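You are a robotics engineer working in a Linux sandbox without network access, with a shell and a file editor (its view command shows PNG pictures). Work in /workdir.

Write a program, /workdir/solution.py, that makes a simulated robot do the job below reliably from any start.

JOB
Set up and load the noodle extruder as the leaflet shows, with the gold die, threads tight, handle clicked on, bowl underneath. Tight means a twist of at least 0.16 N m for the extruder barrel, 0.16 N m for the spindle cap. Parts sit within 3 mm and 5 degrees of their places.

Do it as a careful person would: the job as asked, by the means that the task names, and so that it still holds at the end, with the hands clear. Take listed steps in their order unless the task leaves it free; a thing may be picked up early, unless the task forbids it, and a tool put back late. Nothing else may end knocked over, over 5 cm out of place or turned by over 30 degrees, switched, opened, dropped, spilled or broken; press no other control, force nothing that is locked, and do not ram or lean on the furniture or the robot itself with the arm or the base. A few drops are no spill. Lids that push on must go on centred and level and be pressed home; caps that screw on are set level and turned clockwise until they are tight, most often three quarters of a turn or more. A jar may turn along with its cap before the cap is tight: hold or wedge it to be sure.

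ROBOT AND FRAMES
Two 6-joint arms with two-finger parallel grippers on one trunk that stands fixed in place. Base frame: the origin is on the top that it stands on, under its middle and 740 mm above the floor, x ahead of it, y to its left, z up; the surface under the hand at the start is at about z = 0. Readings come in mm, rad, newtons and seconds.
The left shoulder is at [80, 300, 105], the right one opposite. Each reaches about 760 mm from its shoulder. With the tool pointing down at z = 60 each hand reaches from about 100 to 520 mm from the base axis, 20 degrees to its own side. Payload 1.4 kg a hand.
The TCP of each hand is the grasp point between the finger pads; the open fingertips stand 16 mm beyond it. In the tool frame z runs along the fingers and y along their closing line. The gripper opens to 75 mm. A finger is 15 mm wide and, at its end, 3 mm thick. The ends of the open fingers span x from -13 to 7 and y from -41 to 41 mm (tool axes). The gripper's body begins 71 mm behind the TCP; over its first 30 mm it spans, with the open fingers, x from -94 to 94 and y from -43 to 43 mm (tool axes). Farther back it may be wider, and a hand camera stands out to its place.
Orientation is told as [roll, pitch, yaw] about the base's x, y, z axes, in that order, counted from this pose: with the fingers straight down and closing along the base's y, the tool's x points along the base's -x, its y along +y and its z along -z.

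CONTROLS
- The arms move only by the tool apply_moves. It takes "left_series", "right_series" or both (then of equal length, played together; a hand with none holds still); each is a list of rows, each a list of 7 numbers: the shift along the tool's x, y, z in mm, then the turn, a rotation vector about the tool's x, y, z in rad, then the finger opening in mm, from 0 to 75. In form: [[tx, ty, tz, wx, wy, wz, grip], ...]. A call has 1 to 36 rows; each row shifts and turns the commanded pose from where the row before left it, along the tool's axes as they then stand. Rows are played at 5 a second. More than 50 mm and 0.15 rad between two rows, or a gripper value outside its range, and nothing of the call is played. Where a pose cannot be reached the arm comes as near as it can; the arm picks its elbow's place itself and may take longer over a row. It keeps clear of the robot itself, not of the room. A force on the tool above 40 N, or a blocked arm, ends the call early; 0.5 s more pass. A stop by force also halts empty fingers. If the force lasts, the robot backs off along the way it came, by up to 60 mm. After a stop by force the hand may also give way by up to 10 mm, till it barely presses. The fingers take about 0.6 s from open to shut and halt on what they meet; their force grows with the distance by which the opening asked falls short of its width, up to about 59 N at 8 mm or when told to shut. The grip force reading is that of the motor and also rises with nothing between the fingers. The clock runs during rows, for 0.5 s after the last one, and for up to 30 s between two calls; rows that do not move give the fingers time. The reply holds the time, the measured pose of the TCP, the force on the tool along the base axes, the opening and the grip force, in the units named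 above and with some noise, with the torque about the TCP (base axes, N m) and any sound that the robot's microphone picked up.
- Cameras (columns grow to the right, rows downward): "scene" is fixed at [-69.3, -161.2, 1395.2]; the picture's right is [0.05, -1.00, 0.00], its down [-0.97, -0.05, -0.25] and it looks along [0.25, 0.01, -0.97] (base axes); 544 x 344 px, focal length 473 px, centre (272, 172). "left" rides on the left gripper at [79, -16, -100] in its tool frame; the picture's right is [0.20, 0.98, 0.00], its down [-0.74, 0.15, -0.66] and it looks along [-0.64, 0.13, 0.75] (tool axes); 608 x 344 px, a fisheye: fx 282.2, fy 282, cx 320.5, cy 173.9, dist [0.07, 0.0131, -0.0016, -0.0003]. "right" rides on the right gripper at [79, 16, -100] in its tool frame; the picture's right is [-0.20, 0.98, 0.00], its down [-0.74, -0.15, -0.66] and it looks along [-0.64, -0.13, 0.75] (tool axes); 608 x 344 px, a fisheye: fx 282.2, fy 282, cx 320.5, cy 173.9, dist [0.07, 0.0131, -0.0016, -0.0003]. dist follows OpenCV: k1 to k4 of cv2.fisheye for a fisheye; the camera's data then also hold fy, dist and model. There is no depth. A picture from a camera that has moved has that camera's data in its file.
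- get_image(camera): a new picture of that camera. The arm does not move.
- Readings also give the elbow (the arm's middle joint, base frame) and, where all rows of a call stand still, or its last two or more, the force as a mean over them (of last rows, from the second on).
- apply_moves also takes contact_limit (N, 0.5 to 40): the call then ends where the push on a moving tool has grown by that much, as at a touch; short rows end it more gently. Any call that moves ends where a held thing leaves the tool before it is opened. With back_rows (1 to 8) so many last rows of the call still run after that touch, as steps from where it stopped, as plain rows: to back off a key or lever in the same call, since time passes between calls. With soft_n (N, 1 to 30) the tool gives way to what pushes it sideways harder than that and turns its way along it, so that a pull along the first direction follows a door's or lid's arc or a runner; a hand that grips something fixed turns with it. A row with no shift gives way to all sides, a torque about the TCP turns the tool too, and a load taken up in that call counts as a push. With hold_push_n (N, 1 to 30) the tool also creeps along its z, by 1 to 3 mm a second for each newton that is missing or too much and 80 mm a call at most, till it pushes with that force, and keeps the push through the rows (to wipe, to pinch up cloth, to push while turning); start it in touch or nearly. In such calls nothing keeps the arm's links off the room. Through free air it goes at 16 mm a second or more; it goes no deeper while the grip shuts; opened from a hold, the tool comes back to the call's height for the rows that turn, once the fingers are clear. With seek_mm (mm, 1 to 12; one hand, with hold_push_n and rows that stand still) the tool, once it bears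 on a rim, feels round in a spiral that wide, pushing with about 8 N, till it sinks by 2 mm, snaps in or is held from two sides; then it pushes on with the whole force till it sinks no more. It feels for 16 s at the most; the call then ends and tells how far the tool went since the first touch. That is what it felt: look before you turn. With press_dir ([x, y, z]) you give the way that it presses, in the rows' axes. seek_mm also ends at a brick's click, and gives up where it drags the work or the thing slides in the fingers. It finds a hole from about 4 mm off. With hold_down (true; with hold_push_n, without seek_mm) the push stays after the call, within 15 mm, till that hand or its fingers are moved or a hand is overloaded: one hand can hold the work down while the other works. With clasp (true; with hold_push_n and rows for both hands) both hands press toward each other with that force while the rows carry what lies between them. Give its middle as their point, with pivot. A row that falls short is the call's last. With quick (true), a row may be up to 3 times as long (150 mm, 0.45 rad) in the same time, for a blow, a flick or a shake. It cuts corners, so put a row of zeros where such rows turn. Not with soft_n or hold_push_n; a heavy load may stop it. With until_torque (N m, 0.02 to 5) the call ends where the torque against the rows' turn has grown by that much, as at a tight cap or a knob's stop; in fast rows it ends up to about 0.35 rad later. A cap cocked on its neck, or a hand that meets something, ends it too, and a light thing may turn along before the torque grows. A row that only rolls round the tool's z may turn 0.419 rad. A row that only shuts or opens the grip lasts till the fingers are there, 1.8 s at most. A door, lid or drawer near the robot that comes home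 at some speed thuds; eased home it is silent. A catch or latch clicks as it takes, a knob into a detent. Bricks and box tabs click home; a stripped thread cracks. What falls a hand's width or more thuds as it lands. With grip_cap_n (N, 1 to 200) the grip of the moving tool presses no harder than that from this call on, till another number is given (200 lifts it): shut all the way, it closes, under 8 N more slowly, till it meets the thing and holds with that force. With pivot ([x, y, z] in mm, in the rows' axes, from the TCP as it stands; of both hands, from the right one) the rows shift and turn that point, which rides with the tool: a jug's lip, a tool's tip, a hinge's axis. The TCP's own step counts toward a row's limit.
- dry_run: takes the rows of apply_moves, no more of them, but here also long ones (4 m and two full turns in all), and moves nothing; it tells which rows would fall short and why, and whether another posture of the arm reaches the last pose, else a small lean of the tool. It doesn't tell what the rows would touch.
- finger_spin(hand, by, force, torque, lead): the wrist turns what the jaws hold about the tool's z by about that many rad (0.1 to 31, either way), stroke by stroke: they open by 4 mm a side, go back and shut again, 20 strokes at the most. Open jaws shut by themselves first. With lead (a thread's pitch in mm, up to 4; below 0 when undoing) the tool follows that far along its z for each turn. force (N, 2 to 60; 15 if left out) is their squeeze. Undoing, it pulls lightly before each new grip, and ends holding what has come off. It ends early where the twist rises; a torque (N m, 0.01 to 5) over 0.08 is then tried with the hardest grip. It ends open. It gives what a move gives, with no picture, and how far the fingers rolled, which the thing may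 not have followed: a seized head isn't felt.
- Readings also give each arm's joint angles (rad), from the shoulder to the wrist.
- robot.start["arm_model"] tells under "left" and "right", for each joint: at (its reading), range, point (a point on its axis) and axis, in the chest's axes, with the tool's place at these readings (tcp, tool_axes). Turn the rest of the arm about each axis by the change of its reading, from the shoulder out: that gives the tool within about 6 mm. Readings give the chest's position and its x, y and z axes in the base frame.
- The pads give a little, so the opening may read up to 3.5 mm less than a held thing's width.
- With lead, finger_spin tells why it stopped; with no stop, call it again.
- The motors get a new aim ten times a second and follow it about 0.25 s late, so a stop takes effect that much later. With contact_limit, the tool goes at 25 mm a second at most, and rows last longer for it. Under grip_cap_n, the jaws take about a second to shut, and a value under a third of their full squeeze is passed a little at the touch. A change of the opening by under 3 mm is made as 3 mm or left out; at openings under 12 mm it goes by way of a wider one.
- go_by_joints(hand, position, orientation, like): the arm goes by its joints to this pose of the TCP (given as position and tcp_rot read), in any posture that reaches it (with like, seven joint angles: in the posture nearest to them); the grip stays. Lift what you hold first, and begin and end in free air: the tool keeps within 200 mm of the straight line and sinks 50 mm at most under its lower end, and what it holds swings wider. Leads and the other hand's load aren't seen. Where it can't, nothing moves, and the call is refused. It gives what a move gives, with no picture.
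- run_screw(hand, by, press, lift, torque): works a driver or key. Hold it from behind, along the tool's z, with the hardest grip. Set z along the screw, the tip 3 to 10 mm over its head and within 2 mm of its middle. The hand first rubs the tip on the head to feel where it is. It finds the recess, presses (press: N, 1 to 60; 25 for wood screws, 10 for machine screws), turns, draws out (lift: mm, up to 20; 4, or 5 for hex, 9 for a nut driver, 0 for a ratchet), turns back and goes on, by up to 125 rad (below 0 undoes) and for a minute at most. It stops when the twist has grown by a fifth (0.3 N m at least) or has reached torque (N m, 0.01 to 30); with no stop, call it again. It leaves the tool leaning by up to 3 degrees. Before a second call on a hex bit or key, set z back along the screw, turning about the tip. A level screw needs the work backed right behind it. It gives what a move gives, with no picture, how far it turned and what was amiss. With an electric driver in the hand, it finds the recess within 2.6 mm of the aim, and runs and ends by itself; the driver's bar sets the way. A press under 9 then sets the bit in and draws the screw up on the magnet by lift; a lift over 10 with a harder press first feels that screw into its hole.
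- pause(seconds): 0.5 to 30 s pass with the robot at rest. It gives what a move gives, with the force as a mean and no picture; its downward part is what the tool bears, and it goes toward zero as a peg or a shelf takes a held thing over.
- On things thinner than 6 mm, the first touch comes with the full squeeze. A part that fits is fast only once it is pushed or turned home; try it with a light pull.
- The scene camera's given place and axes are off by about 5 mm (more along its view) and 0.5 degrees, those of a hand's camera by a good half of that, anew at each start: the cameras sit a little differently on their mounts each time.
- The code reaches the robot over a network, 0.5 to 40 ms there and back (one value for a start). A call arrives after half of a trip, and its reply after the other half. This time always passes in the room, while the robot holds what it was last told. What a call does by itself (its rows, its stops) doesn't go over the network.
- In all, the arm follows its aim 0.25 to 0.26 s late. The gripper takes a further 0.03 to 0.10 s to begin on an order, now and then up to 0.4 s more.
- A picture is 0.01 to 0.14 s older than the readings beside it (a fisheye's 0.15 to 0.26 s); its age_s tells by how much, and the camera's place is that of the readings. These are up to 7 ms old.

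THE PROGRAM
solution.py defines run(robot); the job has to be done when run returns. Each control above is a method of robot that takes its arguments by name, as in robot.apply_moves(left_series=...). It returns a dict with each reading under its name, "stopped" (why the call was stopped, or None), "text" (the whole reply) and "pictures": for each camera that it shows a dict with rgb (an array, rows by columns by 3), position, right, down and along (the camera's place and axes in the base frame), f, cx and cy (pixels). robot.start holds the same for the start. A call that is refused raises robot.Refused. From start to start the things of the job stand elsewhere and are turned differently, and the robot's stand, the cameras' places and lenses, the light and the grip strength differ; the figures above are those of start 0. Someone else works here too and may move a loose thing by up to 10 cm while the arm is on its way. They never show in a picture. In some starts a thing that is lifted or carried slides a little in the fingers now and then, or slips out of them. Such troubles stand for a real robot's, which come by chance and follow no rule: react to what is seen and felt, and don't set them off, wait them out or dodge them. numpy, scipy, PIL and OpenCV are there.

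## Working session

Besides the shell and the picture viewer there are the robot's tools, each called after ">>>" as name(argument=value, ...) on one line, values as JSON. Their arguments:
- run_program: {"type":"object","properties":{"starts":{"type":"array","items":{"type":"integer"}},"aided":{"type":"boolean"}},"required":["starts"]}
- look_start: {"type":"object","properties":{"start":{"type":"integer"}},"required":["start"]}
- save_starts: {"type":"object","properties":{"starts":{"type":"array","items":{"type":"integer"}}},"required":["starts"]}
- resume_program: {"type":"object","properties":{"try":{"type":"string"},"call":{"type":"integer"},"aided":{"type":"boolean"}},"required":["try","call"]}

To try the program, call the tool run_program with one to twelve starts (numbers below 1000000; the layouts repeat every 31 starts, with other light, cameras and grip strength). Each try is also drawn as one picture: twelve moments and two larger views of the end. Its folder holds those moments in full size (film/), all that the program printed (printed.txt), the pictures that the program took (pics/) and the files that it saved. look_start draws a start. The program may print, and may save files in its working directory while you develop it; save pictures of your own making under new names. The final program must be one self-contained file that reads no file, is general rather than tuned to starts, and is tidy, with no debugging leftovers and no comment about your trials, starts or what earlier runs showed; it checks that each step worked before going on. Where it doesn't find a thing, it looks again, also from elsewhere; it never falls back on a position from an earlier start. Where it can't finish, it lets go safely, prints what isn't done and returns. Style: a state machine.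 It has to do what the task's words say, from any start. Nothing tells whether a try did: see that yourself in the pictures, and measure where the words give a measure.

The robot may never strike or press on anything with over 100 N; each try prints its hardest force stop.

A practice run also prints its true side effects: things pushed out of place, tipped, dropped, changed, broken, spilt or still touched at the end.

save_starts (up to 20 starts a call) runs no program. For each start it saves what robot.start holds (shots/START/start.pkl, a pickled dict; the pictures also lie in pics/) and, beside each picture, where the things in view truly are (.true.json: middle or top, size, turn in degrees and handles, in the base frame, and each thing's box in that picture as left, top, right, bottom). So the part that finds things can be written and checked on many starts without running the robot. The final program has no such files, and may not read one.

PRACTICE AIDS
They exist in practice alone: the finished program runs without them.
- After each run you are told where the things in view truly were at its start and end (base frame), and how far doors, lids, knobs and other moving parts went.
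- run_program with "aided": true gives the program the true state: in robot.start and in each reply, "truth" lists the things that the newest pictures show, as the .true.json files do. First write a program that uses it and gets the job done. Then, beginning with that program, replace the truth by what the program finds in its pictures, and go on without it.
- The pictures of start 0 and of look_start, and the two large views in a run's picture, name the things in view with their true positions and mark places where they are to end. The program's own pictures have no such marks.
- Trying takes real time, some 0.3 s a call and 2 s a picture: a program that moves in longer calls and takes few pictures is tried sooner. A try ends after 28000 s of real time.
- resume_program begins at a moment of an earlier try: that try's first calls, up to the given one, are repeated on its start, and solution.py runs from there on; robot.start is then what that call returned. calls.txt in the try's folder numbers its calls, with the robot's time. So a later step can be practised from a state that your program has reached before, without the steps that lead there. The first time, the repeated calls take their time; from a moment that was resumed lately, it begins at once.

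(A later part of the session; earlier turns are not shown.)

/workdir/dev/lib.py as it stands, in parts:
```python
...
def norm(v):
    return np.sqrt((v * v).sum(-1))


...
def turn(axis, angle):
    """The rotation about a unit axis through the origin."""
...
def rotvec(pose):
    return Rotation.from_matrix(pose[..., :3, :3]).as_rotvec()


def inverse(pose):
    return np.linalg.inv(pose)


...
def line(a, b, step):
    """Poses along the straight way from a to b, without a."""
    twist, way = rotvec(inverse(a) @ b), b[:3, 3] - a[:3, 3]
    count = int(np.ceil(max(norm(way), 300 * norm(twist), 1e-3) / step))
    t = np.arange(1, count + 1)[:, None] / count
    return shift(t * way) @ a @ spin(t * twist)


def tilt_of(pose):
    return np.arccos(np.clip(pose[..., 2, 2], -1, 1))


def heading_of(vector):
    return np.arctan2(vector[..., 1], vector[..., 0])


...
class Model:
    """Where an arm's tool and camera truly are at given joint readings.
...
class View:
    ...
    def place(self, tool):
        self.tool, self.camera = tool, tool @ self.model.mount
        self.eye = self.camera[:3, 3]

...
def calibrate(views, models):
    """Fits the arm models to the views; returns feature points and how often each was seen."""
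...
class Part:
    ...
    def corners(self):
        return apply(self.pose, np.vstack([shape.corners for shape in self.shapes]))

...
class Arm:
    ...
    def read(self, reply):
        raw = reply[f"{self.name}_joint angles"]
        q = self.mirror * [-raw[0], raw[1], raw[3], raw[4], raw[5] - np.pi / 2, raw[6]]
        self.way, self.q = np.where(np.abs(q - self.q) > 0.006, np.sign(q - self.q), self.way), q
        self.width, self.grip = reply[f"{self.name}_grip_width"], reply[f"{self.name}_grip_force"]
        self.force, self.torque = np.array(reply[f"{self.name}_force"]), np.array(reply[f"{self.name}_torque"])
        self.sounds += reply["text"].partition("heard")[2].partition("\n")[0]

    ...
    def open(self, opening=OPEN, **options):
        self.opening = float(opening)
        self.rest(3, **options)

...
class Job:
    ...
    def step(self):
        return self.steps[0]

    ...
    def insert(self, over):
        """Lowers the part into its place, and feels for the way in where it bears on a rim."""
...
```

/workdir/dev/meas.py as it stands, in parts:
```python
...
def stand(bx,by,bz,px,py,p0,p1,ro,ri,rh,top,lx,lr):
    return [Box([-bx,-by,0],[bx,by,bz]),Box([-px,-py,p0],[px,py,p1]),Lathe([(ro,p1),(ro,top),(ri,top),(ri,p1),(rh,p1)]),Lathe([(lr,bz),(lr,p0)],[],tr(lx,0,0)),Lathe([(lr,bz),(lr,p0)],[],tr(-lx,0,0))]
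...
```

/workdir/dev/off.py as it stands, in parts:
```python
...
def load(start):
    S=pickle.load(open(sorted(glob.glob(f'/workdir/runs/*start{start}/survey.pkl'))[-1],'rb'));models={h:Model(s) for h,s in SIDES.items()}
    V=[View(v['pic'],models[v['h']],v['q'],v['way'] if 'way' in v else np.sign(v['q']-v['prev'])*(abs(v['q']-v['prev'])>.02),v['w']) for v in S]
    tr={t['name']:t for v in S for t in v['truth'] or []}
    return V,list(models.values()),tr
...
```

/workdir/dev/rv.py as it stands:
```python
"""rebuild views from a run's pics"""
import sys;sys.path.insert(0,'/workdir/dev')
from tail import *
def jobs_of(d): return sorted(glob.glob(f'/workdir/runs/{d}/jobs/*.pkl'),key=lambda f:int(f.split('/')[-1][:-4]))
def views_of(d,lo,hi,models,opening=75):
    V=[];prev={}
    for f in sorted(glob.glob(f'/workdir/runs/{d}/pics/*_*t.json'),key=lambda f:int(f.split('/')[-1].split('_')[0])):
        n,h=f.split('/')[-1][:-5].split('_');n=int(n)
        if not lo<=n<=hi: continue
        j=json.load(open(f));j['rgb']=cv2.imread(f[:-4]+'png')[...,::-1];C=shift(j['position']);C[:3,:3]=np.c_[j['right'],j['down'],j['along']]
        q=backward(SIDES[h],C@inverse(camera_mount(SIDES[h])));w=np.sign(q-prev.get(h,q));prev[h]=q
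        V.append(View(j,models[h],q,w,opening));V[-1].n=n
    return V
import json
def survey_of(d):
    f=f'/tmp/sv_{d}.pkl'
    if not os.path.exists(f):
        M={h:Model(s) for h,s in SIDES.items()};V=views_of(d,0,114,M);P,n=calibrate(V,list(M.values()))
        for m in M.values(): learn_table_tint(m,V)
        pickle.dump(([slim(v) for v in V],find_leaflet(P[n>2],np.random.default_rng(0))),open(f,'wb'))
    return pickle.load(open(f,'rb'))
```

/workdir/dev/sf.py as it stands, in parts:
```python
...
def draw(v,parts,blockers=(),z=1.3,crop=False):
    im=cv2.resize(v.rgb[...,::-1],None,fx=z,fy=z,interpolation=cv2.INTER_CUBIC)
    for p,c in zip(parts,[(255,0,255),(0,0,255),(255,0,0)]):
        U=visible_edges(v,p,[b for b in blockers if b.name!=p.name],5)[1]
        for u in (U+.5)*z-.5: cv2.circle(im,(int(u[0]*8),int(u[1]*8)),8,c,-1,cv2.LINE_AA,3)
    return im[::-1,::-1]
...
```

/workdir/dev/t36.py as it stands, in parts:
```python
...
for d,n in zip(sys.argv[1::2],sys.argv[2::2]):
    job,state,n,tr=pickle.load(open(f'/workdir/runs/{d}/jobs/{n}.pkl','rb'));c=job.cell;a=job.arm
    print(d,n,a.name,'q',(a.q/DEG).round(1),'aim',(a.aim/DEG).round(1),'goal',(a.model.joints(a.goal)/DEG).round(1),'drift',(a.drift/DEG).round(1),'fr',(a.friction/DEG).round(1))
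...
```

View /workdir/runs/060_start150/film.png

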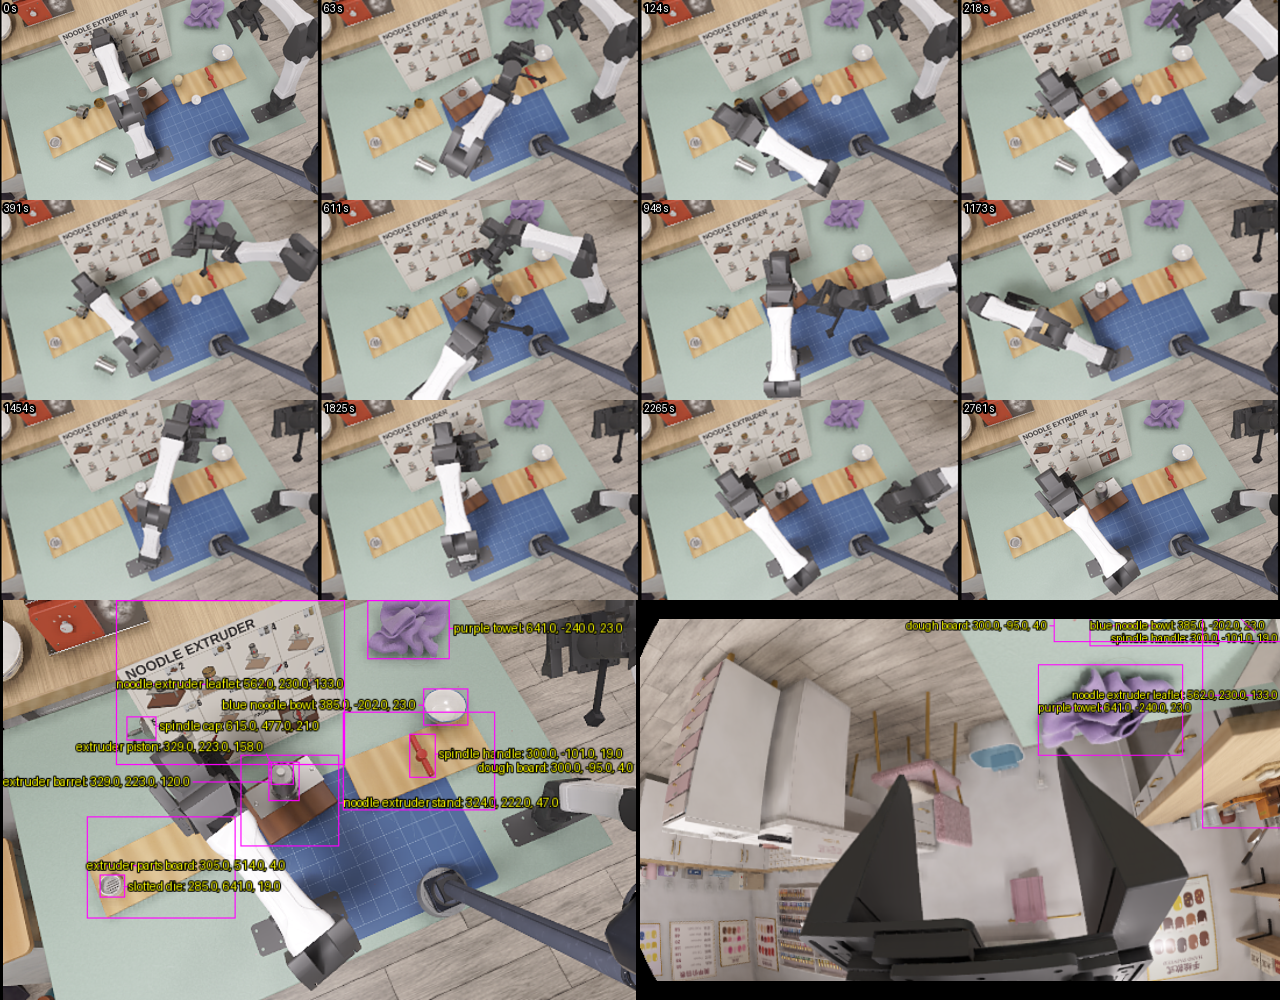

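```bash
cd /workdir; ls runs/060_start150/jobs | sort -n | tr '\n' ' '; ls runs/060_start150/pics | sort -n | awk -F_ '$1>600 && $1<680' | grep png | tr '\n' ' '; grep -n "get_image" runs/060_start150/calls.txt | awk -F: '$1>570 && $1<640' | cut -c1-80; cat dev/sf.py
```

```text
117.pkl 130.pkl 132.pkl 150.pkl 164.pkl 182.pkl 210.pkl 218.pkl 235.pkl 251.pkl 270.pkl 286.pkl 323.pkl 330.pkl 402.pkl 409.pkl 433.pkl 449.pkl 477.pkl 484.pkl 501.pkl 517.pkl 543.pkl 551.pkl 568.pkl 574.pkl 576.pkl 594.pkl 596.pkl 726.pkl 728.pkl 851.pkl 853.pkl 978.pkl 980.pkl 1108.pkl 1110.pkl 602_right.png 611_left.png 614_left.png 620_left.png 624_right.png 636_left.png 640_left.png 643_left.png 647_left.png 655_left.png 659_left.png 664_left.png 668_left.png 672_left.png 675_left.png 679_left.png 572:572 1198.4 s get_image
584:584 1232.0 s get_image
587:587 1240.2 s get_image
590:590 1249.7 s get_image
594:594 1264.7 s get_image
602:602 1289.9 s get_image
606:606 1301.6 s get_image
610:610 1316.9 s get_image
614:614 1328.3 s get_image
618:618 1358.6 s get_image
621:621 1362.7 s get_image
625:625 1373.2 s get_image
628:628 1379.8 s get_image
631:631 1384.7 s get_image
634:634 1392.7 s get_image
638:638 1405.7 s get_image
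"""show fits: sf.py rundir n[,m] ..."""
import sys,os;sys.path.insert(0,'/workdir/dev')
from off import *
def get(d,n): return pickle.load(open(glob.glob(f'/workdir/runs/{d}/fits/{n}.pkl')[0],'rb'))
def draw(v,parts,blockers=(),z=1.3,crop=False):
    im=cv2.resize(v.rgb[...,::-1],None,fx=z,fy=z,interpolation=cv2.INTER_CUBIC)
    for p,c in zip(parts,[(255,0,255),(0,0,255),(255,0,0)]):
        U=visible_edges(v,p,[b for b in blockers if b.name!=p.name],5)[1]
        for u in (U+.5)*z-.5: cv2.circle(im,(int(u[0]*8),int(u[1]*8)),8,c,-1,cv2.LINE_AA,3)
    return im[::-1,::-1]
if __name__=='__main__':
    rows=[];Z_=float(os.environ.get('Z',1));C=3 if Z_<=1 else 2
    for a in sys.argv[2:]:
        P,V,B=get(sys.argv[1],a)
        r=[draw(v,P,list(B)+P,Z_) for v in V]
        rows+=r
    while len(rows)%C: rows.append(rows[0]*0)
    cv2.imwrite('/workdir/view/a.png',np.vstack([np.hstack(rows[i:i+C]) for i in range(0,len(rows),C)]))
```

```bash
cd /workdir; cat > dev/t66.py <<'E'
import sys;sys.path.insert(0,'/workdir/dev')
from rv import *
from sf import draw
job,state,n,truth=pickle.load(open('/workdir/runs/060_start150/jobs/594.pkl','rb'))
cell=job.cell;cap=cell.parts['cap']
print(truth['spindle cap'],cell.whereabouts[cap][:3,3],cap.middle,tilt_of(cap.pose)/DEG,cell.fixtures[0].corners.round())
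V=views_of('060_start150',636,668,{a.name:a.model for a in job.cell.arms})
print([v.n for v in V])
ims=[draw(v,[cap],z=1) for v in V]
cv2.imwrite('/workdir/view/a.png',np.vstack([np.hstack(ims[i:i+2]) for i in (0,2,4,6)]))
E
python3 dev/t66.py
```

```text
Traceback (most recent call last):
  File "/workdir/dev/t66.py", line 6, in <module>
    print(truth['spindle cap'],cell.whereabouts[cap][:3,3],cap.middle,tilt_of(cap.pose)/DEG,cell.fixtures[0].corners.round())
                                                           ^^^^^^^^^^
  File "/workdir/dev/lib.py", line 626, in middle
    return apply(self.pose, self.centre * Z)
  File "/workdir/dev/lib.py", line 81, in apply
    return np.asarray(points, float) @ np.swapaxes(pose[..., :3, :3], -1, -2) + (
                                                   ~~~~^^^^^^^^^^^^^
TypeError: 'NoneType' object is not subscriptable
```

View /workdir/view/a.png

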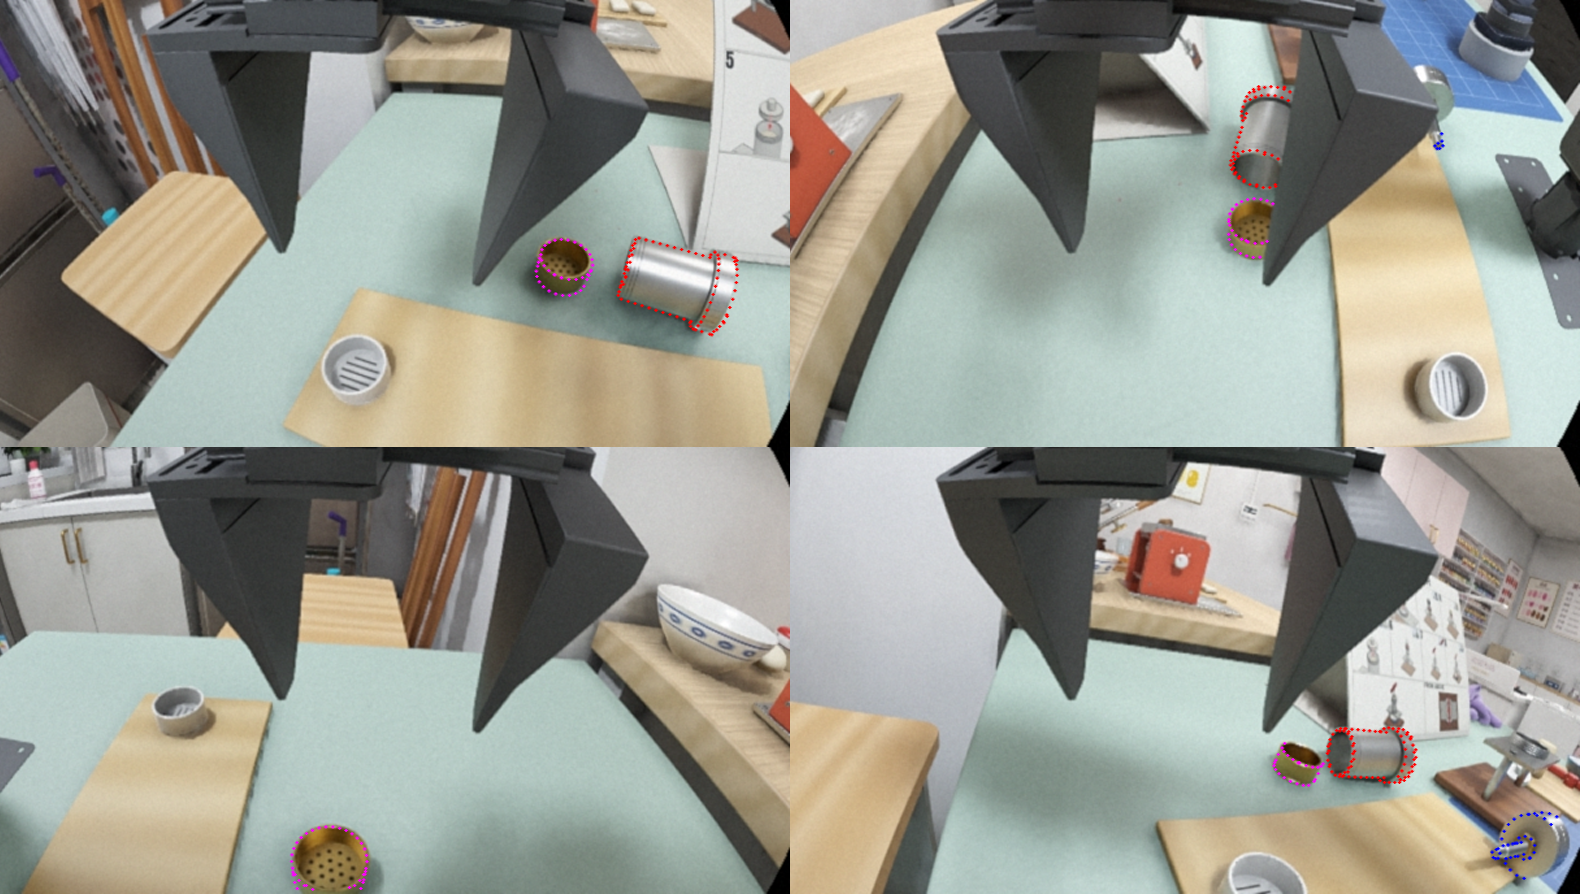

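```bash
cd /workdir; sed -i "s/^print(truth\['spindle cap'\]/cap.pose=cell.whereabouts[cap]\nprint(truth['spindle cap']/" dev/t66.py; python3 dev/t66.py
```

```text
{'name': 'spindle cap', 'centre': [615.0, 477.0, 21.0], 'size': [58.0, 58.0, 92.0], 'yaw': 23.0, 'tilt': 111, 'foot_top_z': [-32.0, 74.0]} [562.24 439.05  44.88] [566.96 451.25  39.89] 110.87114819281554 [[483. 447. -73.]
 [430. 442. -41.]
 [675. 463. 250.]
 [621. 459. 282.]
 [522.   4. -73.]
 [469.  -1. -41.]
 [713.  20. 250.]
 [660.  16. 282.]]
[636, 640, 643, 647, 655, 659, 664, 668]
```

View /workdir/view/a.png

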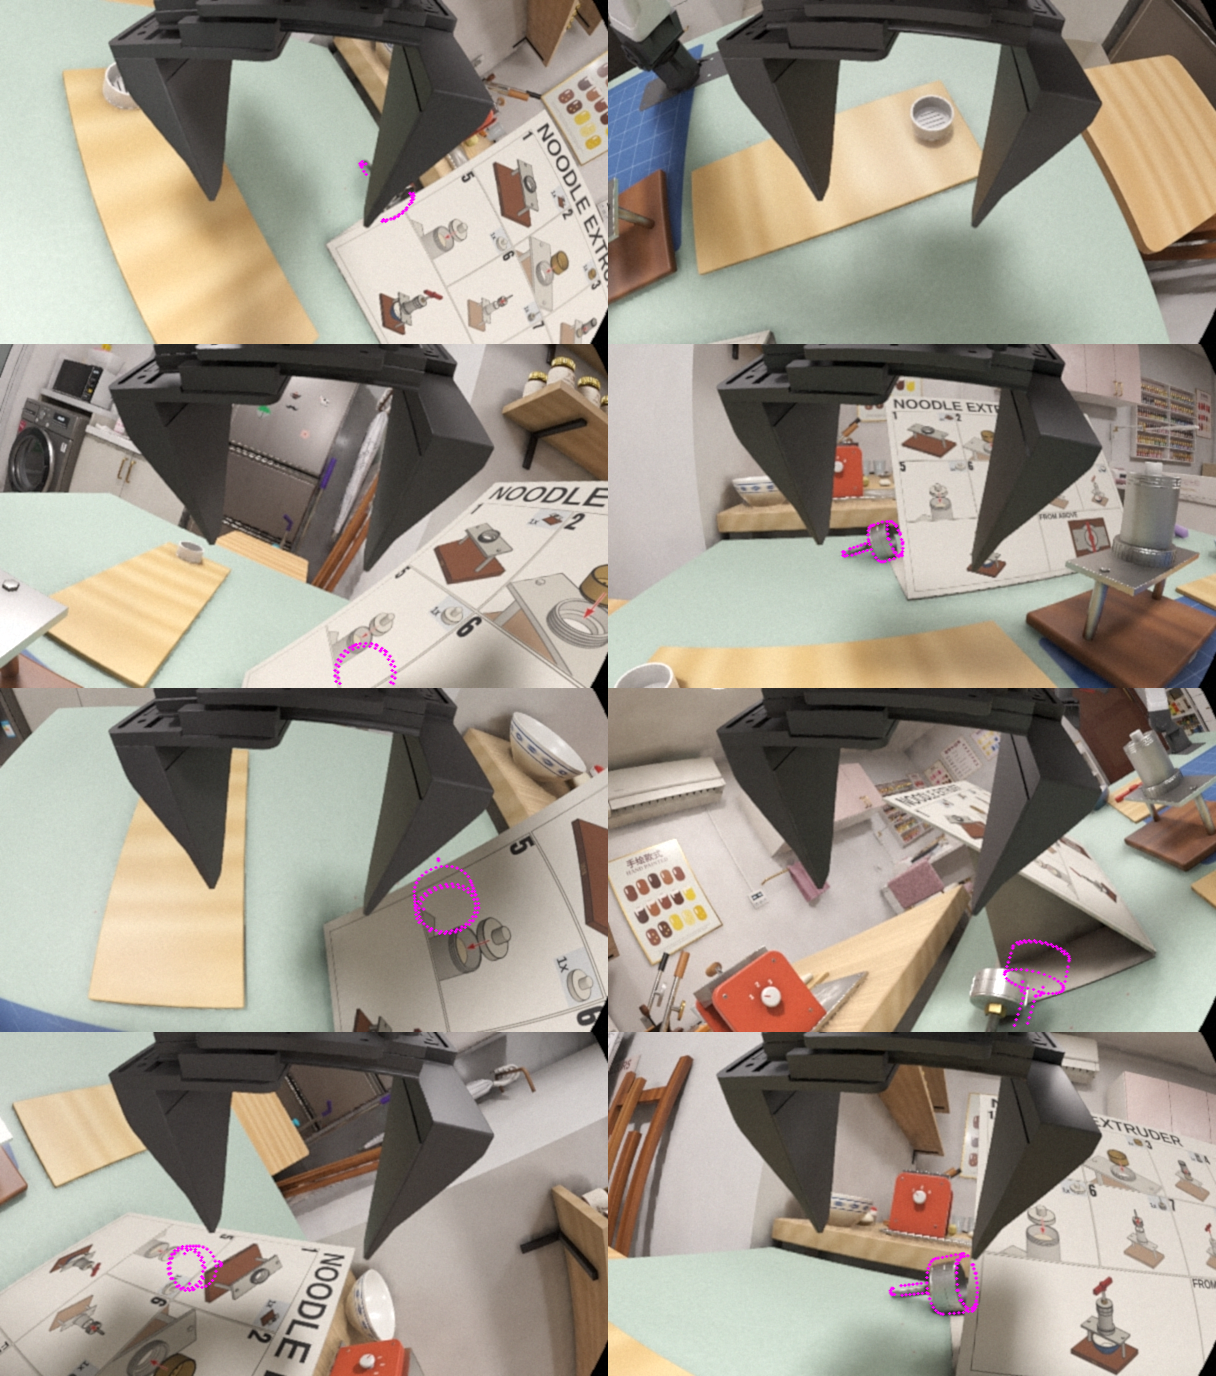

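```bash
cd /workdir; cat > dev/t67.py <<'E'
import sys;sys.path.insert(0,'/workdir/dev')
from rv import *
R=[]
for d in sorted(glob.glob('/workdir/runs/04[6-9]*')+glob.glob('/workdir/runs/06*')):
    d=d.split('/')[-1]
    if not os.path.exists(f'/workdir/runs/{d}/out.txt'): continue
    L=open(f'/workdir/runs/{d}/out.txt').read().split('\n')
    for i,l in enumerate(L):
        if '== CHECK bowl' in l:
            n=int(l[1:l.index(']')])
            job,state,n,truth=pickle.load(open(f'/workdir/runs/{d}/jobs/{n}.pkl','rb'))
            aft=[x for x in L[i:i+14] if 'CLOSE' in x]
            if not aft or job.place is None: continue
            bef=[x for x in L[:i] if 'CLOSE' in x][-1];st=[x for x in L[:i] if 'settled' in x][-1]
            v=lambda s,k:np.array([float(t) for t in s.split(k)[1].split(']')[0].split()])
            h=heading_of(job.place[:3,0]);Rz=turn(Z,-h)[:3,:3]
            m=v(aft[0],'bowl c [');t=v(aft[0],'true c [')
            held=job.stand.pose@job.place
            hold=job.arm.hold
            tilt=rotvec(hold@inverse(inverse(job.step.tipping@job.step.holds[np.argmin([norm(rotvec(hold@job.step.tipping@x)) for x in job.step.holds])])))/DEG
            print(d,job.arm.name,f'h {h/DEG:5.0f}','meas',(Rz@m)[:2].round(1),'true',(Rz@t)[:2].round(1),'|',round(norm(m[:2]),1),round(norm(t[:2]),1),'bef',v(bef,'bowl c ['),bef.split('tilt')[1][:5],v(st,'settled ['),tilt.round())
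E
python3 dev/t67.py
```

```text
046_start70 right h    80 meas [0.8 1.8] true [0.6 2.2] | 1.9 2.3 bef [ 0.3 -1.3 39.9]  9.4  [0.1 0.8 1.5] [ 1. -4.  1.]
046_start72 right h    90 meas [ 1.2 -0.3] true [ 1.1 -0.4] | 1.2 1.2 bef [-0.6 -1.7 41.5]  11.5 [ 0.4 -0.3 -0.2] [ 0. -4.  1.]
046_start74 right h   -80 meas [1.8 0.5] true [1.1 0.7] | 1.9 1.3 bef [-1.9  1.2 41. ]  11.5 [-0.9 -0.9 -0.4] [-1. -1.  1.]
046_start75 right h    70 meas [0.4 1. ] true [0.9 2. ] | 1.1 2.2 bef [-1.2 -1.9 40.9]  11.5 [-0.3  0.  -0.2] [ 2. -4.  0.]
046_start76 right h   -80 meas [ 0.5 -2.7] true [-0.2 -2.6] | 2.8 2.6 bef [-2.1  2.  41.2]  11.1 [-0.   0.4  0.7] [-2. -2.  2.]
046_start76 left h   100 meas [-0.7  0.5] true [-0.9  0.7] | 0.9 1.1 bef [ 2.  -1.9 43.3]  11.6 [ 0.1  0.2 -0.2] [-3. -2.  1.]
046_start77 right h    80 meas [ 0.5 -0.8] true [ 1.  -1.1] | 0.9 1.5 bef [-0.5 -1.2 42.5]  9.7  [-0.   0.2  0.3] [ 0. -3.  1.]
048_start71 right h   -90 meas [0.3 0. ] true [-0.   0.1] | 0.3 0.1 bef [-0.6  4.6 41.8]  10.3 [-0.7 -0.9  0.4] [-1. -3. -0.]
048_start78 right h    90 meas [ 1.1 -0.4] true [ 1.  -0.4] | 1.2 1.1 bef [-0.7 -2.4 42.4]  9.0  [ 0.1 -0.5 -0.2] [ 0. -4.  1.]
048_start79 right h   100 meas [ 0.7 -0.4] true [-0.2 -1. ] | 0.9 1.0 bef [ 0.6 -2.  40.8]  10.5 [-0.  -0.5 -0.5] [-0. -4.  2.]
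048_start82 right h    90 meas [1.2 2.8] true [-0.   1.2] | 3.0 1.2 bef [-0.2 -1.9 40.8]  11.3 [ 0.3 -0.4 -0.5] [ 2. -3. -0.]
048_start83 right h    80 meas [0.9 0.9] true [-0.   0.6] | 1.2 0.6 bef [-0.4 -3.9 41.8]  9.9  [-0.3 -0.2 -0.5] [-0. -0.  0.]
060_start147 right h    80 meas [0.1 2.2] true [0.9 1.8] | 2.2 2.0 bef [-1.7 -2.1 40.5]  10.6 [-0.  -0.4 -0.2] [ 1. -3.  1.]
060_start148 right h    80 meas [ 2.4 -0.3] true [ 2.2 -0.1] | 2.4 2.2 bef [-1.1 -2.3 40.5]  11.1 [0.3 0.1 0. ] [ 2. -6.  1.]
060_start149 right h    80 meas [-1.1 -0.2] true [-0.8 -1.3] | 1.1 1.5 bef [-1.4 -3.3 41. ]  9.8  [-0.4 -0.  -0.1] [ 0. -1.  0.]
060_start151 right h    80 meas [1.3 0.8] true [1.2 0.4] | 1.5 1.3 bef [-1.1 -2.9 42.3]  9.9  [-0.3 -0.1 -0.4] [ 1.  0. -1.]
060_start152 right h    80 meas [2.2 0.8] true [2.8 1.3] | 2.3 3.1 bef [-1.5 -4.6 43.7]  8.7  [-0.3  0.3  0.1] [ 0. -2.  1.]
060_start153 right h    80 meas [ 2.8 -1.2] true [ 2.2 -0.8] | 3.0 2.3 bef [-2.  -5.3 43.1]  9.3  [ 0.4 -0.3  0.2] [ 1. -5.  1.]
060_start153 left h   110 meas [0.1 1.5] true [0.3 1.6] | 1.6 1.6 bef [ 2.3 -2.9 43.5]  11.1 [0.3 0.1 0.8] [-1. -0.  0.]
060_start154 right h   -90 meas [-2.   0.1] true [-2.  -0.1] | 2.0 2.0 bef [ 0.4  4.5 40.5]  9.3  [-0.4 -0.  -0.4] [-3. -2.  2.]
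```

```bash
cd /workdir; for f in runs/0[3-4]*/out.txt runs/06*/out.txt; do awk -v f=$f '/== /{st=$3" "$4" "$5} /STOP.*left the tool/{print f, $1, st, $4,$5,$6}' $f; done | cut -c1-120; grep -c . runs/0[3-4]*/out.txt runs/06*/out.txt | awk -F: '$2>250' | wc -l; awk -F'[][]' '$2>=505 && $2<=560' runs/060_start148/out.txt | cut -c1-200
```

```text
runs/035_start46/out.txt [195] PICK barrel t=409 in row 9
runs/035_start46/out.txt [224] PICK barrel t=490 in row 5
runs/040_start66/out.txt [130] PICK gold die in row 7
runs/046_start70/out.txt [137] CARRY gold die in row 2
runs/046_start76/out.txt [192] PICK barrel t=405 in row 6
runs/046_start76/out.txt [368] PICK dough t=792 in row 2
runs/046_start76/out.txt [370] RECOVER dough t=825 (right hand): the
runs/046_start77/out.txt [128] PICK gold die in row 6
runs/048_start81/out.txt [464] PICK dough t=1005 in row 1
runs/048_start84/out.txt [586] PICK cap t=1226 in row 9
runs/060_start148/out.txt [525] PICK cap t=1128 in row 7
runs/060_start150/out.txt [129] PICK gold die in row 6
runs/060_start150/out.txt [573] CARRY cap t=1185 in row 16
21
[509]   fit#75 n2 cap 0.65 d[ 4.  10.7 -1.2] r0.9
[509] == RECOVER cap t=1126 real=1466 cpu=120
[511] == PICK cap t=1128 real=1467 cpu=120
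[512]   plan left lean 72 relay False
[516]   fit#76 n2 cap 0.63 d[-0.5 -0.5  1.2] r0.4
[519]   fit#77 n2 cap 0.56 d[ 0.8  0.2 -2.2] r0.2
[522]   settled [-0.3  1.  -0.3]
[524]   shut left 57.0 (29.3, 0.1)
[525]   TEXT stopped in row 7 (left hand): the held thing left the tool; the commanded pose is now the measured one
[525]   STOP stopped in row 7 (left hand): the held thing left the tool; the commanded pose is now the measured one [0.0, 0.09, 0.03] [0.03, 0.0, -0.03]
[526] == RECOVER cap t=1144 real=1485 cpu=121
[528] == FIND cap t=1146 real=1487 cpu=121
[531]   no viewpoint right
[534]   no viewpoint right
[541]   no viewpoint right
[545]   identify {'cap': [308.0, 616.0, 34.0]}
[545] == PICK cap t=1193 real=1533 cpu=131
[546]   plan left lean 85 relay False
[551]   fit#78 n2 cap 0.59 d[-0.6  0.8 -0.3] r0.9
[554]   fit#79 n2 cap 0.54 d[-0.4 -0.1  0.1] r0.6
[555]   settled [-0.6  0.5  0.5]
[557]   shut left 57.4 (27.5, 0.0)
[560]   fit#80 n1 cap 0.49 d[ 0.4 -1.5  2.6] r2.5
[560]   fit#81 n30 cap 0.61 d[ 5.3 -1.5 -5.4] r3.1
[560] == CARRY cap t=1222 real=1563 cpu=134
```

```bash
cd /workdir; cat > dev/t68.py <<'E'
import sys;sys.path.insert(0,'/workdir/dev')
from rv import *
ims=[]
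for d in ('060_start150','060_start149','060_start154'):
    M={h:Model(s) for h,s in SIDES.items()};V=views_of(d,0,114,M);P,n=calibrate(V,list(M.values()));P=P[n>2]
    im=np.full((420,1500,3),255,np.uint8)
    for x in range(400,1000,100): cv2.line(im,(x-380,0),(x-380,419),(200,200,200));cv2.putText(im,str(x),(x-378,12),0,.4,(0,0,0))
    for z in (0,100,200): cv2.line(im,(0,380-z),(620,380-z),(200,200,200))
    for x in range(400,1000,100): cv2.line(im,(640,400-int((x-400)*.66)),(1499,400-int((x-400)*.66)),(200,200,200))
    for p in P:
        if 380<p[0]<1000 and -30<p[2]<350 and -700<p[1]<900:
            c=(0,0,255) if p[1]>450 else (255,0,0) if p[1]<-100 else (0,150,0)
            cv2.circle(im,(int(p[0]-380),int(380-p[2])),1,c,-1);cv2.circle(im,(int(1100-p[1]/2),400-int((p[0]-400)*.66)),1,c,-1)
    ims.append(im)
cv2.imwrite('/workdir/view/a.png',np.vstack(ims))
E
python3 dev/t68.py
```

```text
(no output)
```

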